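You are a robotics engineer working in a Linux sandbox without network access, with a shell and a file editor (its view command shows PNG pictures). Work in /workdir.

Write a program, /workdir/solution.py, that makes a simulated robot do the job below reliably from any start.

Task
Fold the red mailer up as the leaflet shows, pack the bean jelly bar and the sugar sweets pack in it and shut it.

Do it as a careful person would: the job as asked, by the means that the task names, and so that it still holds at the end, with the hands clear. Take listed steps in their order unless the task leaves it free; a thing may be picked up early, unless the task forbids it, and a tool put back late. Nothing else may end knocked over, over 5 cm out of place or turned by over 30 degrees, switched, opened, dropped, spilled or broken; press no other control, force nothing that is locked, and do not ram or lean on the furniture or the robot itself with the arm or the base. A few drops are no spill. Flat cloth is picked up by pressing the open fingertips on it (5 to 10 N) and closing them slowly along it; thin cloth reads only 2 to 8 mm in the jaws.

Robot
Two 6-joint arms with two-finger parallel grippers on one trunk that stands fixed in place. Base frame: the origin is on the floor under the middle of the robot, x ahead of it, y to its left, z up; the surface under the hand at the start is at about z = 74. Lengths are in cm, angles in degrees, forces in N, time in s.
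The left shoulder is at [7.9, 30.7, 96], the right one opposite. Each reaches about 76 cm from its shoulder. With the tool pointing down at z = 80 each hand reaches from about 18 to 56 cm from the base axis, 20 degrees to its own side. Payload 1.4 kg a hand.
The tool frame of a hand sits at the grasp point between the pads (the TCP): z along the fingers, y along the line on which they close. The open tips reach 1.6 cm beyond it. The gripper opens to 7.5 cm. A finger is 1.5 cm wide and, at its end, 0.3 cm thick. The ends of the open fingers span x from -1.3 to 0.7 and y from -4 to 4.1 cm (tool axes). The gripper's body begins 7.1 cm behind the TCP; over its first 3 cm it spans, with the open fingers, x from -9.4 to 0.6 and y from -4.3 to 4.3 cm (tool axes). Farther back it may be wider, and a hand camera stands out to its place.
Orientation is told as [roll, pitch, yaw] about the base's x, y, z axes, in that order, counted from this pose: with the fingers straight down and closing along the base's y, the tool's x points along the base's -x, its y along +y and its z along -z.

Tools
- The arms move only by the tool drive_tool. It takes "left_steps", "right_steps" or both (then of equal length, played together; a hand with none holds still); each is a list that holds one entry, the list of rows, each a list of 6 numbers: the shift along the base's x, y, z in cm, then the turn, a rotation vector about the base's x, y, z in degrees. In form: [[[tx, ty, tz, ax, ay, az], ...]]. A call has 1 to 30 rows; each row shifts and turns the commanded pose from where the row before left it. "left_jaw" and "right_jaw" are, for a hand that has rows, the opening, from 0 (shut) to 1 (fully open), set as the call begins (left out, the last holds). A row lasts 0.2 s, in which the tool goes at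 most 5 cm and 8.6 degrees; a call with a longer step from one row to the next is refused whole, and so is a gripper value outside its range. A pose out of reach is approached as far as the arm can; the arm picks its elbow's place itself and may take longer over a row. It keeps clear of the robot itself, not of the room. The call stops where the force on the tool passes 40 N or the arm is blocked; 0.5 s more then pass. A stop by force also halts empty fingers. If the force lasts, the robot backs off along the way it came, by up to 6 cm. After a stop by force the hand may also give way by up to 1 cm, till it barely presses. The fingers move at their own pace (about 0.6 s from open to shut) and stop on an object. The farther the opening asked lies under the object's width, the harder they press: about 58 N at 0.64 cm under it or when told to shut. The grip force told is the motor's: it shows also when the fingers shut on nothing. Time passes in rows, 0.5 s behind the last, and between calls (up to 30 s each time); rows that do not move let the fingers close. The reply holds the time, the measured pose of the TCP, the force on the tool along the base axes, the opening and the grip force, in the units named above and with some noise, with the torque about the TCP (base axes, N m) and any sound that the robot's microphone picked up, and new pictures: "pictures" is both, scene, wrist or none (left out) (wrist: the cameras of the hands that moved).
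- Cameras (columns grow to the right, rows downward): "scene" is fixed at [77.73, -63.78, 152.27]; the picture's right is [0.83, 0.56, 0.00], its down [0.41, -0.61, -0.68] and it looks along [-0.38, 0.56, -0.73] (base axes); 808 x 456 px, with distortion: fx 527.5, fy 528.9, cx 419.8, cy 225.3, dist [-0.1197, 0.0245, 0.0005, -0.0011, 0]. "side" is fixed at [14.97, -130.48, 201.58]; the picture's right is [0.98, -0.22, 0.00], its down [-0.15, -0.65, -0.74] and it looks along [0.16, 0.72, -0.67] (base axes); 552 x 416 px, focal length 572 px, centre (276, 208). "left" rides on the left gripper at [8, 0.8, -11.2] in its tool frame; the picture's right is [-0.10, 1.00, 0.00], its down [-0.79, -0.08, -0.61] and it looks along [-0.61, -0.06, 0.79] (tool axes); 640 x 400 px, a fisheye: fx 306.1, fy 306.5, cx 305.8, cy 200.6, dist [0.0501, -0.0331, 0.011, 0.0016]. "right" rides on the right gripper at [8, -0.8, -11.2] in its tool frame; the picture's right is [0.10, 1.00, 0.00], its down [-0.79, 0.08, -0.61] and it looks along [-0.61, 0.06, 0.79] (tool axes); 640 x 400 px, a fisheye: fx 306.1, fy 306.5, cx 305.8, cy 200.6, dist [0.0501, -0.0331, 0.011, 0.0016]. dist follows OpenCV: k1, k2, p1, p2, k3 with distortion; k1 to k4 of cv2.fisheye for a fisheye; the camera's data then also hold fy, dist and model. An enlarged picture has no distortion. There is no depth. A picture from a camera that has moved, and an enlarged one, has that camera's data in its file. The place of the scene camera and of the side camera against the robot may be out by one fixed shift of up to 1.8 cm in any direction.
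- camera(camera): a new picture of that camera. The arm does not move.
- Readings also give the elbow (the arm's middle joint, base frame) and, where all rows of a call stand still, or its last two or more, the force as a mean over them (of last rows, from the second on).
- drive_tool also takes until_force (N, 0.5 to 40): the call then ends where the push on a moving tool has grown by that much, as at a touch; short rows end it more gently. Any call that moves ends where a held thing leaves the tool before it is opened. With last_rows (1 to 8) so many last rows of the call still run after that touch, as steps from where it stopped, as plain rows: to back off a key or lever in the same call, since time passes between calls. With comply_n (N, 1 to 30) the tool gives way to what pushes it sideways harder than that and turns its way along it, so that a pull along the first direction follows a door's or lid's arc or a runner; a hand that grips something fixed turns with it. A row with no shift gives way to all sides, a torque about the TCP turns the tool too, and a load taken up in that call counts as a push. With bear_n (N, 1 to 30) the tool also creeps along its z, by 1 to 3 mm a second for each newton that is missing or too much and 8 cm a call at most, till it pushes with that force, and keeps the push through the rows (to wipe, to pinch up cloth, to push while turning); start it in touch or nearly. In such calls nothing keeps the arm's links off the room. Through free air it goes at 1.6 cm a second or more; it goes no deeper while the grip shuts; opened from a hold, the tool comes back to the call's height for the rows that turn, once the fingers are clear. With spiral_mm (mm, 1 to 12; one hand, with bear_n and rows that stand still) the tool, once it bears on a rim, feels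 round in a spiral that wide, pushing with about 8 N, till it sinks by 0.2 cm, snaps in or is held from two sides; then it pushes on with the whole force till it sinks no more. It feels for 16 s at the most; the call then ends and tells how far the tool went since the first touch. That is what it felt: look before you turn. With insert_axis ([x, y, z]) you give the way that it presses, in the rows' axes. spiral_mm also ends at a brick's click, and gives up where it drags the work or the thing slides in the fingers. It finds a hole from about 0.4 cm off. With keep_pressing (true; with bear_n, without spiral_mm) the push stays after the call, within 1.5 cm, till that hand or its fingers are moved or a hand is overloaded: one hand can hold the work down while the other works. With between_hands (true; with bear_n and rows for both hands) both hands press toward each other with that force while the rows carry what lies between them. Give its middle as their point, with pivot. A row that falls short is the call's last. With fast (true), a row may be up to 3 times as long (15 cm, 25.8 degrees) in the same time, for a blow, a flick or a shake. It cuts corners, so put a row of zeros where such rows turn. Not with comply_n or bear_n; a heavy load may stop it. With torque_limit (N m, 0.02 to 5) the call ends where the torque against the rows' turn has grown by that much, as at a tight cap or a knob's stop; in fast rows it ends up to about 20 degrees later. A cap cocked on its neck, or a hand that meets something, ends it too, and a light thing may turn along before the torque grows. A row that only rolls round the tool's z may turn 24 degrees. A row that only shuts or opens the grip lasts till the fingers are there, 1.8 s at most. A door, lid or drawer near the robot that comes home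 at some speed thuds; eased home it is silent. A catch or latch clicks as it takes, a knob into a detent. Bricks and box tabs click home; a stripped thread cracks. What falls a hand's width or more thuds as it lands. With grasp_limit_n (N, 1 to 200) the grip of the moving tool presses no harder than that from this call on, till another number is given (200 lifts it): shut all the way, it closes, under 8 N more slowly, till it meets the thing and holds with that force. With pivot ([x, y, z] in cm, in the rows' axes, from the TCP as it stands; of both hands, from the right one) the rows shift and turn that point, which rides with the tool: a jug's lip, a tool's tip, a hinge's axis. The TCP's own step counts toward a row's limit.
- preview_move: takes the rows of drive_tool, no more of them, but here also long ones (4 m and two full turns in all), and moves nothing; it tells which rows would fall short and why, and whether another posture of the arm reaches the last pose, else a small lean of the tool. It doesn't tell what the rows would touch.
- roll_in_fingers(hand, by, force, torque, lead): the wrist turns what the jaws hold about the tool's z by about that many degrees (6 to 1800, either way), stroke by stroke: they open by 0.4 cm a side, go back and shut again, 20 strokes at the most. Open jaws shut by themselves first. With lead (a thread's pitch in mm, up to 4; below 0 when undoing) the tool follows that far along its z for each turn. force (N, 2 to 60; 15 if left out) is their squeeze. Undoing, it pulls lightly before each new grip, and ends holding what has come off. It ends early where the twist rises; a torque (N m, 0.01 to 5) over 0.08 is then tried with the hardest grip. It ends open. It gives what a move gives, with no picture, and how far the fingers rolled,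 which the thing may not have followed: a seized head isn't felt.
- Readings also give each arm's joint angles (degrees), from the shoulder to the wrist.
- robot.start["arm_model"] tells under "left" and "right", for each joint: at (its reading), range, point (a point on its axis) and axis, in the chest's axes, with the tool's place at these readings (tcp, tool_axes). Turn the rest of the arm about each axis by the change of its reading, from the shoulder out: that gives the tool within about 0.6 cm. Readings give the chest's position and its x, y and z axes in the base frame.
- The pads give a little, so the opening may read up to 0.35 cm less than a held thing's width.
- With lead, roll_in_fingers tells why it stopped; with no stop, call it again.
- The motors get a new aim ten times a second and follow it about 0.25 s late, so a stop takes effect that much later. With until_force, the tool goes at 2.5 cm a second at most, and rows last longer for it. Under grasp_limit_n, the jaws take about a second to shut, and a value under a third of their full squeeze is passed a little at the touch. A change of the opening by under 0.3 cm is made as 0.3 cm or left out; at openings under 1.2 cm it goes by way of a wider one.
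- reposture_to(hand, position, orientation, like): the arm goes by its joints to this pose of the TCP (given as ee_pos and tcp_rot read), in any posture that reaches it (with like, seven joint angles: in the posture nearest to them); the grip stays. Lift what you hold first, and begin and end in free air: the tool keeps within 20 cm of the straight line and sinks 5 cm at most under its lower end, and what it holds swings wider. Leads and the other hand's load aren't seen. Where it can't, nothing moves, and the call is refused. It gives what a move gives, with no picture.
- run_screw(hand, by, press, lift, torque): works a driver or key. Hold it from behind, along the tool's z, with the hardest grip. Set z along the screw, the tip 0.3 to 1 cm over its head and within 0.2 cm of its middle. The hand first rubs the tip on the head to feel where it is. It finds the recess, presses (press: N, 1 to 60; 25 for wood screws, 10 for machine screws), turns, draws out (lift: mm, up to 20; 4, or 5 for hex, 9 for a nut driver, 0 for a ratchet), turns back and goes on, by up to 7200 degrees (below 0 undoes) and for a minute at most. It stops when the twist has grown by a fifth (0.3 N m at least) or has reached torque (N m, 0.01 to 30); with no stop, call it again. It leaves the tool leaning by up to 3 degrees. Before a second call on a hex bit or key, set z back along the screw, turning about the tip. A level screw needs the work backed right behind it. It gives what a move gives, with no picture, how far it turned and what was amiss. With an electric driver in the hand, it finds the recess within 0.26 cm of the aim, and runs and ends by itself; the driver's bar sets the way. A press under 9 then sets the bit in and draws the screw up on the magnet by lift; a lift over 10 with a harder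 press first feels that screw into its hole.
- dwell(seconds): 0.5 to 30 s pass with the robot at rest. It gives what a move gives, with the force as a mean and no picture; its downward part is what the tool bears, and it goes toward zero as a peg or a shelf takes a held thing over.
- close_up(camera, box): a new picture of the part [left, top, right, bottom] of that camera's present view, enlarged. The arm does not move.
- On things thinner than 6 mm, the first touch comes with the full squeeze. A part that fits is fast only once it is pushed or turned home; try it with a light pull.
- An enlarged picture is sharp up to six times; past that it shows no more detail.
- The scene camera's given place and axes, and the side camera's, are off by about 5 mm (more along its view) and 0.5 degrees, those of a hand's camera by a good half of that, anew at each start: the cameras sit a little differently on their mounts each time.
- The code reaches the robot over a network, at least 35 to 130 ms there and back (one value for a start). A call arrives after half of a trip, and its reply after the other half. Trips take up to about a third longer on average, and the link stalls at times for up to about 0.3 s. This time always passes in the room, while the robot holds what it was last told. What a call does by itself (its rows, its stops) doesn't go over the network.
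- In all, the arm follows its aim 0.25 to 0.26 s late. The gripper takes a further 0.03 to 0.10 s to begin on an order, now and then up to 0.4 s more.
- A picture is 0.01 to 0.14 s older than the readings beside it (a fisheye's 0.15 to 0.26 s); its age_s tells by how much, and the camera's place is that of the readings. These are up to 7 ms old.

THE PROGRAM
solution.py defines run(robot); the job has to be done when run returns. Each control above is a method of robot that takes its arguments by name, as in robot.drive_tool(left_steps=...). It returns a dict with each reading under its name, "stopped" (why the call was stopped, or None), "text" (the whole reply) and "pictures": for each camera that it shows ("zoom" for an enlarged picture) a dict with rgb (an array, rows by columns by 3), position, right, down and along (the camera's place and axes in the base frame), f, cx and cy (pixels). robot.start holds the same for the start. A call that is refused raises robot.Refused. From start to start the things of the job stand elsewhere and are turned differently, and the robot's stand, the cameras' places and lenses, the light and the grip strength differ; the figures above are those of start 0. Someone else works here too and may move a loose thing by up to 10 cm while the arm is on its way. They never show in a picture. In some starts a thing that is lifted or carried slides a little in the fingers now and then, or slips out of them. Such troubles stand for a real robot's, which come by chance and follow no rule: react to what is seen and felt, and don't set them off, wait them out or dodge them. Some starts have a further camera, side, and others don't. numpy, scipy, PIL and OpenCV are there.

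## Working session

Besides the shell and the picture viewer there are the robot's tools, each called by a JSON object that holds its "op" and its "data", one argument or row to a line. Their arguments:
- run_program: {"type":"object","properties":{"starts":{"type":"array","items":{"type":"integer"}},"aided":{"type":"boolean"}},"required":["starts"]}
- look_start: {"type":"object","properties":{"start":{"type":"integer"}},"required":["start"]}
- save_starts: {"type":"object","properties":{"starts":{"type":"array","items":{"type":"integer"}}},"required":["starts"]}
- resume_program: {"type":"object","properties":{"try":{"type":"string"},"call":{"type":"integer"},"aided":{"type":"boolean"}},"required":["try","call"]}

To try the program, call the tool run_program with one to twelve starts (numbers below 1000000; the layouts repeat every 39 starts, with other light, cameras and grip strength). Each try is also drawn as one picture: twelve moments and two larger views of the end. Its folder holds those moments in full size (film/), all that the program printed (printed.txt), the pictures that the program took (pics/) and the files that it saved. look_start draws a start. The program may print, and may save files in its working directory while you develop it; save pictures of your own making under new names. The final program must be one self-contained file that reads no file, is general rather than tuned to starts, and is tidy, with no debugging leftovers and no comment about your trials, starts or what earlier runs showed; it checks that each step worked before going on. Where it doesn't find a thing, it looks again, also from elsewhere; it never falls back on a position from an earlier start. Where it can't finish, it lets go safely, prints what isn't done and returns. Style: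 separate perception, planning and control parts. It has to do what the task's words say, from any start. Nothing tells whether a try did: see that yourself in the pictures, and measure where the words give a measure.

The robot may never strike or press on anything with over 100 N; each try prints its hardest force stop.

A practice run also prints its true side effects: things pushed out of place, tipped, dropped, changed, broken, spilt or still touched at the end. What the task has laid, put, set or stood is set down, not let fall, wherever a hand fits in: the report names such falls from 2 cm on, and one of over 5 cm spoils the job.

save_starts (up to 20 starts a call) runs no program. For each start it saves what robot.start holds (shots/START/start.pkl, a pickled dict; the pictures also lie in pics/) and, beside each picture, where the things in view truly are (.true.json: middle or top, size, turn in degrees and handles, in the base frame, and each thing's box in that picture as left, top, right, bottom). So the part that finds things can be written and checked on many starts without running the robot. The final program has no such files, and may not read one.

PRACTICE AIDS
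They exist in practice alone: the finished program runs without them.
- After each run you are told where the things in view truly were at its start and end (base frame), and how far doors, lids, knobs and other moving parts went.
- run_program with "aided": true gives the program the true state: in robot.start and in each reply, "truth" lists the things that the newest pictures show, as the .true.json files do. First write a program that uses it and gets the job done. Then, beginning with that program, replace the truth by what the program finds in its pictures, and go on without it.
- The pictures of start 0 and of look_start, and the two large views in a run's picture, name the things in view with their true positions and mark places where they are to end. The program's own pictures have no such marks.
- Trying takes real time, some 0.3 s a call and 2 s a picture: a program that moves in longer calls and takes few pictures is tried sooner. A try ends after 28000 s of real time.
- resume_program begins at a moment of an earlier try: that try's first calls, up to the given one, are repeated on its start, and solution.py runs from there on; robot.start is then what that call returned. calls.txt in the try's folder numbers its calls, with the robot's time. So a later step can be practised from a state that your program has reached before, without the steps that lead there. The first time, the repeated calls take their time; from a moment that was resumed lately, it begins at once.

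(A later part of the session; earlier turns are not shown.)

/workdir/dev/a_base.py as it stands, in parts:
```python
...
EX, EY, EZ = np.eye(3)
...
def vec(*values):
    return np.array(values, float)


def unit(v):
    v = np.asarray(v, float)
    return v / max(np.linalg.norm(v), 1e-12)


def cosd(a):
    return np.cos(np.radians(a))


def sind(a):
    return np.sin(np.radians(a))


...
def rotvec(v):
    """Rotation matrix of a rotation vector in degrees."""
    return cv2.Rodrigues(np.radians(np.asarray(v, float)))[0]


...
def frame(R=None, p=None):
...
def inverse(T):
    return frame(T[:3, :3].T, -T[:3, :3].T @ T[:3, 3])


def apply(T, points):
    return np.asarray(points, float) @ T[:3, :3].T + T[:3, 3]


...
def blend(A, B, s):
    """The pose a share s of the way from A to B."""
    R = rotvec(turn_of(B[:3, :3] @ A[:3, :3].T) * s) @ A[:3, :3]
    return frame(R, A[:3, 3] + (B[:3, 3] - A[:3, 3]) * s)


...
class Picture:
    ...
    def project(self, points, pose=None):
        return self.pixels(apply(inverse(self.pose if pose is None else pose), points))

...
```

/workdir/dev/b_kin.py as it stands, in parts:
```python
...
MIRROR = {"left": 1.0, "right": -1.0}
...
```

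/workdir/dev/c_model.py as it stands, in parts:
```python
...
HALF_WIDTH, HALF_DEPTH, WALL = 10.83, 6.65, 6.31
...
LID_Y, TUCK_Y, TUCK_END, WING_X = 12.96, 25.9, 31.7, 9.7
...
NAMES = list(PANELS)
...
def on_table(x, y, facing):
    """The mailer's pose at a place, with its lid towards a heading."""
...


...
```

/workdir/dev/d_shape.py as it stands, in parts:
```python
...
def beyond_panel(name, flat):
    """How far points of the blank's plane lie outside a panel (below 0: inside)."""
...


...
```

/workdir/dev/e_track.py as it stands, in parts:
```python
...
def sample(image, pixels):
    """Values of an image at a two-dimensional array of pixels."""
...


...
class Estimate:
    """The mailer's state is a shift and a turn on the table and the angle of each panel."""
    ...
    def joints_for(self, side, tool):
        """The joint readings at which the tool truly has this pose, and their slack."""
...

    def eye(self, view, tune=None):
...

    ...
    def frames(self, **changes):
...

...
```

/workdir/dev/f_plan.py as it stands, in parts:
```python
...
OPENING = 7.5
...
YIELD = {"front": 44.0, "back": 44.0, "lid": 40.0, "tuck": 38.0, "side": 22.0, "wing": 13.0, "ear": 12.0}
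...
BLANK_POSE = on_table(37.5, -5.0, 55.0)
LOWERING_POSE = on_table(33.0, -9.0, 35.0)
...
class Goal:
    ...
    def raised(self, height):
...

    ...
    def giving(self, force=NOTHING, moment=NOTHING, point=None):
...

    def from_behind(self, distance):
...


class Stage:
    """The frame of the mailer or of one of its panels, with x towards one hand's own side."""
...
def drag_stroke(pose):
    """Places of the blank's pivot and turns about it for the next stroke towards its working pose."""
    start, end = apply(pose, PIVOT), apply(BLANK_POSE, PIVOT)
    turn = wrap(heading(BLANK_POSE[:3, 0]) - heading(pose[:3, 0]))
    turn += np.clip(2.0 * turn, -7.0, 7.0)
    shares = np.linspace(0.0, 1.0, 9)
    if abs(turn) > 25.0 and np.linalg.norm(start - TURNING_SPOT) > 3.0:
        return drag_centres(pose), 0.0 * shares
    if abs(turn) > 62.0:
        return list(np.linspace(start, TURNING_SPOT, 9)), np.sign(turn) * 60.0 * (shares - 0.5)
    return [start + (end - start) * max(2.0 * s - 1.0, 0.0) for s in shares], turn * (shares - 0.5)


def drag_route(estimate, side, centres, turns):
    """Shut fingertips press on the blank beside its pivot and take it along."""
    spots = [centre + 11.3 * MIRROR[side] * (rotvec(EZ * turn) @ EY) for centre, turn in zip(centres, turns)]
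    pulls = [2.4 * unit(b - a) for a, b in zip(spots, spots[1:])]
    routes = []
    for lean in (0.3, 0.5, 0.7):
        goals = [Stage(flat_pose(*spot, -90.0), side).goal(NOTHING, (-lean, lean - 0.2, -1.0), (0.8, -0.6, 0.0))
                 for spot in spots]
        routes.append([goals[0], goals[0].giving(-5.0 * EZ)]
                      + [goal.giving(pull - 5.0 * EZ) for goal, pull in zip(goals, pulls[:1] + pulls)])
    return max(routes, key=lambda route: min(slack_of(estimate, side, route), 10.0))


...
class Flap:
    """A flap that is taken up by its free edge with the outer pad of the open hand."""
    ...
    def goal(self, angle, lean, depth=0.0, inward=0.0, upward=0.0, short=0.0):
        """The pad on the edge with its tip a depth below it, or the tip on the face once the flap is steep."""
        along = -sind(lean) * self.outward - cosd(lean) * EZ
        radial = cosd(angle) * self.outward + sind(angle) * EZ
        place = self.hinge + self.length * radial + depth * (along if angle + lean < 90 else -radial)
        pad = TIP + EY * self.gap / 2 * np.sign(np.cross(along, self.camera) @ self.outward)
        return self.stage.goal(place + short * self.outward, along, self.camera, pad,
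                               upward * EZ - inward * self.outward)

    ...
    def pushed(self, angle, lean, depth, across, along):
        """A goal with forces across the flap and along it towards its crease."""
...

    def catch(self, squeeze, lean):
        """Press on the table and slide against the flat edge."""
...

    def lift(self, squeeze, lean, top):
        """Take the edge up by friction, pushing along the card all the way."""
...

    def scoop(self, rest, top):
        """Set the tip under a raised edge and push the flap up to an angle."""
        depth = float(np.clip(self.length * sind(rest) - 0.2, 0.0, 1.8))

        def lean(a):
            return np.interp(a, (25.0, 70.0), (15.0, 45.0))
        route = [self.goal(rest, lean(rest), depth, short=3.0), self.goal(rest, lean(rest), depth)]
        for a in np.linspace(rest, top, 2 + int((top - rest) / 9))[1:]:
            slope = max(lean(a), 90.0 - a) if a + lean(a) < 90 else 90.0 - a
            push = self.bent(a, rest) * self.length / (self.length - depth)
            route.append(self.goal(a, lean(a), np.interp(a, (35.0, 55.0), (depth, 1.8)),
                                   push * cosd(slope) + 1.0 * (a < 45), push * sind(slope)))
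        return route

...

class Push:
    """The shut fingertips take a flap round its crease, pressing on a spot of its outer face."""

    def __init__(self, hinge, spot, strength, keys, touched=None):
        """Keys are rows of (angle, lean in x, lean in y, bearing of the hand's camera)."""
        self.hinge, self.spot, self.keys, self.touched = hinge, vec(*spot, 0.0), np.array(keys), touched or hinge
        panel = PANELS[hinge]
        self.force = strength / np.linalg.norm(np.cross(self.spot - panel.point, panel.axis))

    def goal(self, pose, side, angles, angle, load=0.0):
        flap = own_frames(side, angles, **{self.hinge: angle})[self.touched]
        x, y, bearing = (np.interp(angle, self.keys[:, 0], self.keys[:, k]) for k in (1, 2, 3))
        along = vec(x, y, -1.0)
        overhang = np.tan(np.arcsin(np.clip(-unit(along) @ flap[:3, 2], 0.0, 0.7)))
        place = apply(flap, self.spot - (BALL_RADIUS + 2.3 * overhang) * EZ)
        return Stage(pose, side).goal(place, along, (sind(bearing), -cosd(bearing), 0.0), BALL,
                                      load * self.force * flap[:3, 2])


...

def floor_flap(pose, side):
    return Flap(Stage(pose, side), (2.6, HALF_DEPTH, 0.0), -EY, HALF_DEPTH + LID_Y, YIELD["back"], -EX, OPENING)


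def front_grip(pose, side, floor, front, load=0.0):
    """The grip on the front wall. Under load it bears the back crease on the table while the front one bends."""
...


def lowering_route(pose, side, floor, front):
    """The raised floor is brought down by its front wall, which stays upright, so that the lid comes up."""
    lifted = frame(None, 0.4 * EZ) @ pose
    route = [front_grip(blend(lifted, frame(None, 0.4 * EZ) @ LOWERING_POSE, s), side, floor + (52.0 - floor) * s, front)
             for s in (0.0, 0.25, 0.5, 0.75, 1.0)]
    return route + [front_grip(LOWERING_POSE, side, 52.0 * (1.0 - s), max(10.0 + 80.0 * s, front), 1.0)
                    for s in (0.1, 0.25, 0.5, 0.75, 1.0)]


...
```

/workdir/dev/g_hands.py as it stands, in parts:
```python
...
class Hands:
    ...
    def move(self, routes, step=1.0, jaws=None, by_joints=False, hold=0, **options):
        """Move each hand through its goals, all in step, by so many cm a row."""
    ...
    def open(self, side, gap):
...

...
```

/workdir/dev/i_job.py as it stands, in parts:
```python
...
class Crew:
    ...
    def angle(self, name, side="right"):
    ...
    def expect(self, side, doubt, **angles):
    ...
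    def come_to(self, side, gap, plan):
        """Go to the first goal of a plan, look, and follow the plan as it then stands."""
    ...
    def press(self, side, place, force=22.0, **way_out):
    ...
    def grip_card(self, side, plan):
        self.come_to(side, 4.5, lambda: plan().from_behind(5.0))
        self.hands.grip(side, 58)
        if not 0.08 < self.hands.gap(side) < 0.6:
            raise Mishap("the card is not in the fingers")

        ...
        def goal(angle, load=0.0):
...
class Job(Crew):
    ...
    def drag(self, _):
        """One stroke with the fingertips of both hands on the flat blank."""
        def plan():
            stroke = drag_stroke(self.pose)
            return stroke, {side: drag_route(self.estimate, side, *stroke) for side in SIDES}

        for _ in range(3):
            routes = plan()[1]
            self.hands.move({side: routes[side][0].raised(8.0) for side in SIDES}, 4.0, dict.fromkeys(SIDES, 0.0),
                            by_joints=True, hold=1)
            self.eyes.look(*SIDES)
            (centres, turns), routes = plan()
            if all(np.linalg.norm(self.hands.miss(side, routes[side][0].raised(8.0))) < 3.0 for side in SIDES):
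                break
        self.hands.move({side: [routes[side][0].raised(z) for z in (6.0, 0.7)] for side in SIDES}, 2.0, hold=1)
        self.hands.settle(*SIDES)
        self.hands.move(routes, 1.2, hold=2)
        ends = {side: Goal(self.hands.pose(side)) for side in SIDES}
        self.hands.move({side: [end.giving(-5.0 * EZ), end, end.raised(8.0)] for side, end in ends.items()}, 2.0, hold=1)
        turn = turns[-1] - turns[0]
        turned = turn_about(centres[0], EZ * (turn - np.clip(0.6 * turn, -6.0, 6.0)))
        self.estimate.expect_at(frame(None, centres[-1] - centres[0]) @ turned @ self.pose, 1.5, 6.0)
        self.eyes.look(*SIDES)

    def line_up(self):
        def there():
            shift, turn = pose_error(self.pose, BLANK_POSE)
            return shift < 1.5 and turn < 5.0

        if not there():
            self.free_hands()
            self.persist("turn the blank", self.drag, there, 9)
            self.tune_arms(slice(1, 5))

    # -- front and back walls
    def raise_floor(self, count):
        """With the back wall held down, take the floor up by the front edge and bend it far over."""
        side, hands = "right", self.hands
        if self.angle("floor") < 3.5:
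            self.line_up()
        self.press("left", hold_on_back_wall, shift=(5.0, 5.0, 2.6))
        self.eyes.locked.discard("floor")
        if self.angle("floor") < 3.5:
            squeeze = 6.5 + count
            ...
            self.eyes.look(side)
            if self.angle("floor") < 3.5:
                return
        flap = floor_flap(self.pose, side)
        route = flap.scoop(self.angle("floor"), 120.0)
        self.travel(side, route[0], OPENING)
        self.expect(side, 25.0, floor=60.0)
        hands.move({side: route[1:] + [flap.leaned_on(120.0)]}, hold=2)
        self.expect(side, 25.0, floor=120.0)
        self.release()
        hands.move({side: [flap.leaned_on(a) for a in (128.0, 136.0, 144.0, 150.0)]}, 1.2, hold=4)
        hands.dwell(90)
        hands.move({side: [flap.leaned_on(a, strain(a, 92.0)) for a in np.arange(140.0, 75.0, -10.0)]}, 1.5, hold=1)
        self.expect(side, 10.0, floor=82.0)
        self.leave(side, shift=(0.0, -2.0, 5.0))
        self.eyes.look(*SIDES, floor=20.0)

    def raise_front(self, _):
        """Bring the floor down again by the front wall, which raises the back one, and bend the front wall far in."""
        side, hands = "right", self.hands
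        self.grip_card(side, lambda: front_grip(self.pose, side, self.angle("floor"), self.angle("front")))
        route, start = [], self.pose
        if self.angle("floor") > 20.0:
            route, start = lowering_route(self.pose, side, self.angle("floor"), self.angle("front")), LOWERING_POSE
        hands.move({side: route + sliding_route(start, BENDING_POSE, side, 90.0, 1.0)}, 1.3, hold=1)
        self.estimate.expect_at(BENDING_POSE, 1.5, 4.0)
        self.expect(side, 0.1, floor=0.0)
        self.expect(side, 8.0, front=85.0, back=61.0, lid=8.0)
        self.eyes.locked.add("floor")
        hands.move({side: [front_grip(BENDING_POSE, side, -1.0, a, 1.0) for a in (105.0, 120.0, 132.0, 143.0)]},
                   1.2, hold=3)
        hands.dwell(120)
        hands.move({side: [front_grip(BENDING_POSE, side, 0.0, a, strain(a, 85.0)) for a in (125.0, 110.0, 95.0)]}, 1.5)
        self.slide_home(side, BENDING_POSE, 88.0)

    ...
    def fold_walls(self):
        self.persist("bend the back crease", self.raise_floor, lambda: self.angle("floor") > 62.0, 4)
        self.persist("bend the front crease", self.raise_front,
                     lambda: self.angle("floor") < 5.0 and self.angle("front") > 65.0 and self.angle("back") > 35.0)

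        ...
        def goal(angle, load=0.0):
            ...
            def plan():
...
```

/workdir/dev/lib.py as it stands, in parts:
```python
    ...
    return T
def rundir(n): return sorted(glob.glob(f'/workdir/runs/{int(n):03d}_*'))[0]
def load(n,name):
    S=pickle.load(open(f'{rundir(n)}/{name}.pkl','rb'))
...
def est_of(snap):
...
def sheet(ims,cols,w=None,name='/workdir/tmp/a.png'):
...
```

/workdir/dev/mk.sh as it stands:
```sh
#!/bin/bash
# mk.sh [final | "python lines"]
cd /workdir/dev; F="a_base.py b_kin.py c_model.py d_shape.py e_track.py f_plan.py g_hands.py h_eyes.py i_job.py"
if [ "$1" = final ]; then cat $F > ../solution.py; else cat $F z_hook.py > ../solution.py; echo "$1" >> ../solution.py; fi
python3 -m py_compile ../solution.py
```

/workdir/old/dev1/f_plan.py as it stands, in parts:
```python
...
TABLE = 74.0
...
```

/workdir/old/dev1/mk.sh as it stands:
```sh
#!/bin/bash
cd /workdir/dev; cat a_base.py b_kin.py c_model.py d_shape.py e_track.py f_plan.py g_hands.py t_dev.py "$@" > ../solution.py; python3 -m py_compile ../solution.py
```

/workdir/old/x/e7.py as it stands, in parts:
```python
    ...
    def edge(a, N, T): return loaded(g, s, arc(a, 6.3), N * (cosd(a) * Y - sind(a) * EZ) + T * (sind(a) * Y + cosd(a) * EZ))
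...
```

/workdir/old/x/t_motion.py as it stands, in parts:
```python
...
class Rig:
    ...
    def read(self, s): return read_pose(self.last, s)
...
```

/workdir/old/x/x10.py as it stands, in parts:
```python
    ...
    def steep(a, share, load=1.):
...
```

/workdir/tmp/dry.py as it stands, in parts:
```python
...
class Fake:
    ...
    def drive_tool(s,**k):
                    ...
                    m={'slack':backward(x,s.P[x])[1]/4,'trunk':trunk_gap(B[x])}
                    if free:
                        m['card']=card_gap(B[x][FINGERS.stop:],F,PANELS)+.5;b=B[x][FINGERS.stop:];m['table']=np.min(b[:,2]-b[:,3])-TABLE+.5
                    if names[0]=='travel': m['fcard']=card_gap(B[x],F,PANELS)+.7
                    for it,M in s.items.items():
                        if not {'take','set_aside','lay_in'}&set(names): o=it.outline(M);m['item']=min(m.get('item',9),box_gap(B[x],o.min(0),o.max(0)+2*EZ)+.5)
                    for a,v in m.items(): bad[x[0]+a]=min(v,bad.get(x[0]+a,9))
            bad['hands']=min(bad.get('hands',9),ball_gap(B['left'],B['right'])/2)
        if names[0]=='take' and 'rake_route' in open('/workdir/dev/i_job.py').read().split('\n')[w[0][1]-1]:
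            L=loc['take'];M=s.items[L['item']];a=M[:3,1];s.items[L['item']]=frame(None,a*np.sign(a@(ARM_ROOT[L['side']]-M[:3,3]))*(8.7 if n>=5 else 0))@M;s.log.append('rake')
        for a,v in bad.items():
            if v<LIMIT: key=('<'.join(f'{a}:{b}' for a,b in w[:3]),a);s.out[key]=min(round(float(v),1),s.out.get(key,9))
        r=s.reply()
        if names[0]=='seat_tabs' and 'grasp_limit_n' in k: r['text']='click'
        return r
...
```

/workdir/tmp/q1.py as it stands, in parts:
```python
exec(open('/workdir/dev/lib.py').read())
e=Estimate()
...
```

```bash
cd /workdir; python3 - <<'E'
p='dev/lib.py';s=open(p).read()
s=s.replace("""def rundir(n): return sorted(glob.glob(f'/workdir/runs/{int(n):03d}_*'))[0]""","""def rundir(n):
    a,b=str(n).split('.');return f'/workdir/runs/{int(a):03d}_start{b}'""")
open(p,'w').write(s)
E
cat > tmp/q2.py <<'E'
exec(open('/workdir/dev/lib.py').read())
ims=[]
for r,n in (('70.0',36),('70.0',37),('70.0',38),('70.0',41),('70.11',33),('70.34',36),('70.34',43),('70.34',37)):
    S=load(r,f'I{n:04d}');v=S['views'][0];e=est_of(S['prior']);c=vec(*S['truth']['centre'])
    t=np.arange(-14,14,.1);g=np.stack(np.meshgrid(c[0]+t,c[1]-t,[75.9]),-1)[:,:,0]
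    ims.append(sample(v.rgb,v.project(g,e.eye(v))))
sheet(ims,4)
E
python3 tmp/q2.py
```

```text
(no output)
```

View /workdir/tmp/a.png

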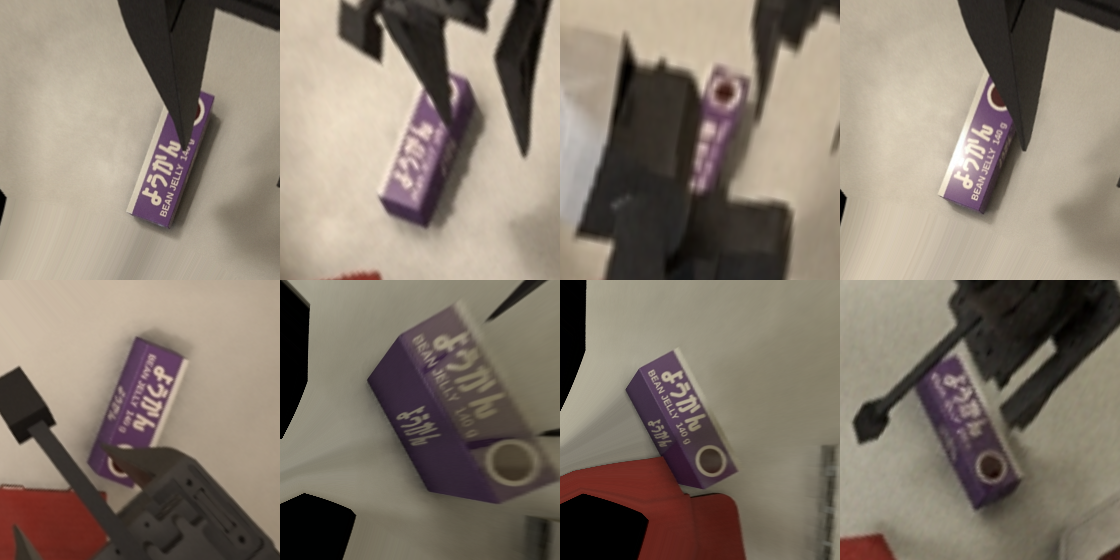

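```bash
cd /workdir; python3 - <<'E'
p='dev/f_plan.py';s=open(p).read()
s=s.replace("""    turn += np.clip(2.0 * turn, -7.0, 7.0)
""","""    turn += np.clip(turn, -5.0, 5.0)
""")
s=s.replace('''    """Shut fingertips press on the blank beside its pivot and take it along."""
    spots = [centre + 11.3 * MIRROR[side] * (rotvec(EZ * turn) @ EY) for centre, turn in zip(centres, turns)]
    pulls = [2.4 * unit(b - a) for a, b in zip(spots, spots[1:])]
''','''    """Shut fingertips press on the blank, as far from its pivot as there is card, and take it along."""
    arms = [MIRROR[side] * (rotvec(EZ * turn) @ EY) for turn in turns]
    radii = np.arange(19.0, 5.0, -1.0)
    flat = apply(inverse(estimate.pose), centres[0] + np.outer(radii, arms[0]))
    radius = radii[np.argmax(np.min([beyond_panel(name, flat) for name in NAMES], axis=0) < -1.3)]
    spots = [centre + radius * arm for centre, arm in zip(centres, arms)]
    pulls = [3.2 * unit(b - a) for a, b in zip(spots, spots[1:])]
''')
a=s.index("    def scoop(self");b=s.index("class Push:")
s=s[:a]+'''    def under(self, overlap, height, down=0.0):
        """The tip so far under the raised edge, the hand leaning far out."""
        return self.goal(0.0, 45.0, short=-overlap, inward=0.6 * down, upward=-down).lifted(height)

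    def leaned_on(self, angle, load=1.0):
        """The tip on the flap's face; past upright it pushes so that the card does not slide on the table."""
        along = 2.5 * min(1.0, np.tan(np.radians(165.0 - max(angle, 120.0)))) * np.interp(angle, (90.0, 120.0), (0.0, 1.0))
        depth = np.interp(angle, (90.0, 140.0), (3.0, 2.2))
        return self.pushed(angle, np.interp(angle, (90.0, 120.0), (45.0, 42.0)), depth, 2.6 * load, along * load)


'''+s[b:]
s=s.replace('''        """The pad on the edge with its tip a depth below it, or the tip on the face once the flap is steep."""
        along = -sind(lean) * self.outward - cosd(lean) * EZ
        radial = cosd(angle) * self.outward + sind(angle) * EZ
        place = self.hinge + self.length * radial + depth * (along if angle + lean < 90 else -radial)
''','''        """The tip on the edge, or on the face at a depth from the edge."""
        along = -sind(lean) * self.outward - cosd(lean) * EZ
        place = self.hinge + (self.length - depth) * (cosd(angle) * self.outward + sind(angle) * EZ)
''')
s=s.replace('''    def under(self, overlap, height, down=0.0):
        """The tip so far under the raised edge, the hand leaning far out."""
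        return self.goal(0.0, 45.0, short=-overlap, inward=0.6 * down, upward=-down).lifted(height)
''','''    def wedge(self):
        """The hand leans far out and slides its tip along the table, in under the raised edge."""
        start = self.goal(0.5, 45.0, -2.0)
        return [start.raised(4.0), start.raised(0.7), start.giving(-2.0 * EZ), self.goal(0.5, 45.0, -1.5, 1.5, -2.0),
                self.goal(0.5, 45.0, 3.0, 2.5, -1.5)]
''')
s=s.replace('''def floor_flap(pose, side):
    return Flap(Stage(pose, side), (2.6, HALF_DEPTH, 0.0), -EY, HALF_DEPTH + LID_Y, YIELD["back"], -EX, OPENING)
''','''def floor_flap(pose, side, front=0.0):
    """The floor and the front wall as one flap."""
    length = np.hypot(2 * HALF_DEPTH + WALL * cosd(front), WALL * sind(front))
    return Flap(Stage(pose, side), (2.6, HALF_DEPTH, 0.0), -EY, length, YIELD["back"], -EX, OPENING)
''')
open(p,'w').write(s)
p='dev/i_job.py';s=open(p).read()
s=s.replace("np.clip(0.6 * turn, -6.0, 6.0)","np.clip(0.5 * turn, -5.0, 5.0)").replace("return shift < 1.5 and turn < 5.0","return shift < 1.8 and turn < 5.0").replace("self.drag, there, 9)","self.drag, there, 16)")
a=s.index("    def raise_floor(");b=s.index("        self.expect(side, 25.0, floor=120.0)")
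s=s[:a]+'''    def front_edge_height(self):
        return apply(self.estimate.frames()["front"], (0.0, -LID_Y, 0.0))[2] - TABLE

    def raise_floor(self, count):
        """With the back wall held down, take the floor up by the front edge and bend it far over."""
        side, hands = "right", self.hands
        if self.front_edge_height() < 2.5:
            self.line_up()
        self.press("left", hold_on_back_wall, shift=(5.0, 5.0, 2.6))
        self.eyes.locked.discard("floor")
        if self.front_edge_height() < 0.6 + 0.4 * count:
            squeeze = min(6.8 + 0.7 * count, 8.5)
            self.come_to(side, OPENING,
                         lambda: [floor_flap(self.pose, side).catch(squeeze, 8.0)[0].raised(z) for z in (9.0, 0.7)])
            flap = floor_flap(self.pose, side)
            hands.move({side: flap.catch(squeeze, 8.0)}, 0.5, hold=1)
            hands.move({side: flap.lift(squeeze, 8.0, 33.0)}, 0.8, hold=1)
            hands.move({side: [flap.goal(24.0, 8.0, inward=4.0), flap.goal(16.0, 8.0, short=2.5)]}, hold=1)
            self.expect(side, 3.0, floor=4.0)
            self.expect(side, 7.0, front=6.0)
        self.come_to(side, OPENING, lambda: floor_flap(self.pose, side, self.angle("front")).wedge()[:2])
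        if self.front_edge_height() < 0.6:
            return
        flap = floor_flap(self.pose, side, self.angle("front") + 8.0)
        hands.move({side: flap.wedge()[2:]}, 0.8, hold=1)
        self.expect(side, 25.0, floor=60.0)
        hands.move({side: [flap.leaned_on(a, min(1.0, a / 20.0)) for a in np.linspace(10.0, 120.0, 12)]}, 1.2, hold=2)
'''+s[b:]
s=s.replace("""lambda: self.angle("floor") > 62.0, 4)""","""lambda: self.angle("floor") > 62.0, 5)""")
open(p,'w').write(s)
E
grep -n "def bent" -B3 -A8 dev/f_plan.py | head -5; timeout 550 python3 tmp/dry.py '[0,5,13,26,31,12,28]' 'fold the left front' | sed 's/<clear_table:223//; s/<fold_walls:3..//; s/set the //g; s/turn the bla/T/g; s/looks.*[0-9]s//'
```

```text
277-        return self.stage.goal(place + short * self.outward, along, self.camera, pad,
278-                               upward * EZ - inward * self.outward)
279-
280:    def bent(self, angle, rest):
281-        return self.load * np.clip((angle - rest) / SPRING_BACK, 0.0, 1.0) + 0.3
0 calls 94 rows 927  bean#0 suga#0 T#0 T#1
     leave:62<release:73<raise_floor:289 lcard -0.9
     leave:62<release:73<raise_floor:289 ltable -0.6
     leave:67<release:73<raise_floor:289 lcard 0.7
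     raise_floor:292 rcard 0.4
     travel:42<come_to:52<grip_card:105 rslack 1.1
     come_to:56<grip_card:105<raise_front:300 rslack 1.1
5 calls 102 rows 1022  bean#0 rake suga#0 T#0 T#1 T#2
     leave:62<release:73<raise_floor:289 lcard -0.9
     leave:62<release:73<raise_floor:289 ltable -0.6
     leave:67<release:73<raise_floor:289 lcard 0.7
     raise_floor:292 rcard 0.4
     travel:42<come_to:52<grip_card:105 rslack 1.1
     come_to:56<grip_card:105<raise_front:300 rslack 1.1
13 calls 98 rows 973  suga#0 T#0 T#1 T#2 T#3 T#4
     drag:242<line_up:257<raise_floor:268 ltrunk 1.0
     leave:62<release:73<raise_floor:289 lcard -0.9
     leave:62<release:73<raise_floor:289 ltable -0.6
     leave:67<release:73<raise_floor:289 lcard 0.7
     raise_floor:292 rcard 0.4
     travel:42<come_to:52<grip_card:105 rslack 1.1
     come_to:56<grip_card:105<raise_front:300 rslack 1.1
26 calls 108 rows 1094  bean#0 rake rake suga#0 rake T#0 T#1 T#2 T#3
     take:181<set_aside:207 ltable 1.1
     leave:62<release:73<raise_floor:289 lcard -0.9
     leave:62<release:73<raise_floor:289 ltable -0.6
     leave:67<release:73<raise_floor:289 lcard 0.7
     raise_floor:292 rcard 0.4
     travel:42<come_to:52<grip_card:105 rslack 1.1
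     come_to:56<grip_card:105<raise_front:300 rslack 1.1
31 calls 80 rows 822  T#0 T#1 T#2
     leave:62<release:73<raise_floor:289 lcard -0.9
     leave:62<release:73<raise_floor:289 ltable -0.6
     leave:67<release:73<raise_floor:289 lcard 0.7
     raise_floor:292 rcard 0.4
     travel:42<come_to:52<grip_card:105 rslack 1.1
     come_to:56<grip_card:105<raise_front:300 rslack 1.1
12 calls 94 rows 921  bean#0 suga#0 T#0 T#1
     leave:62<release:73<raise_floor:289 lcard -0.9
     leave:62<release:73<raise_floor:289 ltable -0.6
     leave:67<release:73<raise_floor:289 lcard 0.7
     raise_floor:292 rcard 0.4
     travel:42<come_to:52<grip_card:105 rslack 1.1
     come_to:56<grip_card:105<raise_front:300 rslack 1.1
28 calls 94 rows 900  bean#0 suga#0 T#0 T#1
     travel:42<park:47<tune_arms:138 lslack 0.9
     leave:62<release:73<raise_floor:289 lcard -0.9
     leave:62<release:73<raise_floor:289 ltable -0.6
     leave:67<release:73<raise_floor:289 lcard 0.7
     raise_floor:292 rcard 0.4
     travel:42<come_to:52<grip_card:105 rslack 1.1
     come_to:56<grip_card:105<raise_front:300 rslack 1.1
```

```bash
cd /workdir; cat > tmp/q1.py <<'E'
exec(open('/workdir/dev/lib.py').read())
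e=Estimate()
for P in (BLANK_POSE,on_table(37,-4.6,51),on_table(38.5,-4,59),on_table(37,-7,45)):
  for fl,fr in ((65,0),(75,0),(82,0),(88,0),(82,10),(82,22),(88,22)):
    print(fl,fr,[ (e.joints_for('right',g.pose)[0].round(), round(e.joints_for('right',g.pose)[1])) for g in front_grip(P,'right',fl,fr).from_behind(5)])
  print()
E
python3 tmp/q1.py | head -16
```

```text
65 0 [(array([  35.,    2.,  115.,   39.,   82., -108.]), 10), (array([  37.,    9.,  118.,   29.,   82., -107.]), 11)]
75 0 [(array([  39.,   17.,   92.,   57.,   86., -106.]), 12), (array([  39.,   21.,   97.,   47.,   86., -105.]), 13)]
82 0 [(array([  41.,   29.,   72.,   71.,   88., -104.]), 14), (array([  41.,   31.,   80.,   61.,   88., -104.]), 14)]
88 0 [(array([  42.,   43.,   48.,   87.,   90., -103.]), 1), (array([  42.,   42.,   61.,   75.,   90., -103.]), 13)]
82 10 [(array([  42.,   47.,   42.,   93.,   90., -103.]), -5), (array([  42.,   44.,   59.,   79.,   90., -103.]), 9)]
82 22 [(array([  43.,   65.,   14.,  115.,   93., -101.]), -27), (array([  43.,   69.,   14.,  111.,   93., -102.]), -23)]
88 22 [(array([  44.,   68.,   14.,  118.,   94., -100.]), -41), (array([  44.,   71.,   14.,  115.,   94., -101.]), -27)]

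65 0 [(array([  38.,    1.,  116.,   38.,   84., -102.]), 16), (array([  39.,    9.,  119.,   28.,   85., -101.]), 17)]
75 0 [(array([  40.,   16.,   92.,   56.,   87., -101.]), 17), (array([  40.,   21.,   98.,   47.,   87., -100.]), 18)]
82 0 [(array([  41.,   29.,   72.,   71.,   89., -100.]), 17), (array([ 41.,  31.,  80.,  61.,  89., -99.]), 19)]
88 0 [(array([ 42.,  44.,  47.,  87.,  90., -99.]), 1), (array([ 42.,  42.,  61.,  75.,  90., -99.]), 13)]
82 10 [(array([ 42.,  47.,  41.,  94.,  90., -99.]), -6), (array([ 42.,  44.,  58.,  80.,  90., -99.]), 8)]
82 22 [(array([ 43.,  65.,  14., 115.,  92., -98.]), -27), (array([ 43.,  69.,  14., 111.,  92., -98.]), -23)]
88 22 [(array([ 44.,  68.,  14., 118.,  92., -97.]), -42), (array([ 44.,  71.,  14., 115.,  93., -97.]), -27)]
```

```bash
cd /workdir; python3 - <<'E'
p='dev/f_plan.py';s=open(p).read()
a=s.index("def lowering_route(");b=s.index("    return route + [front_grip(LOWERING_POSE")
s=s[:a]+'''def within_reach(floor, front):
    """Angles that put the grip on the front wall at the same place, with the hand no steeper than the arm allows."""
    excess = max(floor + front - 80.0, 0.0) * (floor > 20.0)
    return floor + 0.32 * excess, front - 1.32 * excess


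def lowering_route(pose, side, floor, front):
    """The raised floor is brought down by its front wall, which stays upright, so that the lid comes up."""
    lifted, lowered = frame(None, 0.4 * EZ) @ pose, frame(None, 0.4 * EZ) @ LOWERING_POSE
    route = [front_grip(blend(lifted, lowered, s), side, *within_reach(floor + (52.0 - floor) * s, front))
             for s in (0.0, 0.25, 0.5, 0.75, 1.0)]
'''+s[b:]
open(p,'w').write(s)
p='dev/i_job.py';s=open(p).read()
s=s.replace("""front_grip(self.pose, side, self.angle("floor"), self.angle("front")))
        route, start""","""front_grip(self.pose, side, *within_reach(self.angle("floor"), self.angle("front"))))
        route, start""").replace("self.come_to(side, 4.5, lambda: plan().from_behind(5.0))","self.come_to(side, 5.5, lambda: plan().from_behind(5.0))")
open(p,'w').write(s)
E
sed -i 's/front_grip(P,.right.,fl,fr)/front_grip(P,"right",*within_reach(fl,fr))/' tmp/q1.py; python3 tmp/q1.py | sed 's/(array([^)]*), //g' | tr '\n' ' '; timeout 550 python3 tmp/dry.py '[0]' 'fold the left front' | tail -4; dev/mk.sh ""
```

```text
65 0 [10), 11)] 75 0 [12), 13)] 82 0 [13), 14)] 88 0 [14), 14)] 82 10 [14), 14)] 82 22 [14), 14)] 88 22 [15), 15)]  65 0 [16), 17)] 75 0 [17), 18)] 82 0 [18), 18)] 88 0 [18), 19)] 82 10 [18), 19)] 82 22 [18), 19)] 88 22 [16), 19)]  65 0 [6), 7)] 75 0 [8), 9)] 82 0 [10), 10)] 88 0 [10), 11)] 82 10 [10), 10)] 82 22 [10), 11)] 88 22 [11), 11)]  65 0 [20), 20)] 75 0 [21), 21)] 82 0 [22), 22)] 88 0 [20), 22)] 82 10 [21), 22)] 82 22 [20), 22)] 88 22 [18), 22)]       leave:62<release:73<raise_floor:289 lcard -0.9
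     leave:62<release:73<raise_floor:289 ltable -0.6
     leave:67<release:73<raise_floor:289 lcard 0.7
     raise_floor:292<fold_walls:332 rcard 0.4
```

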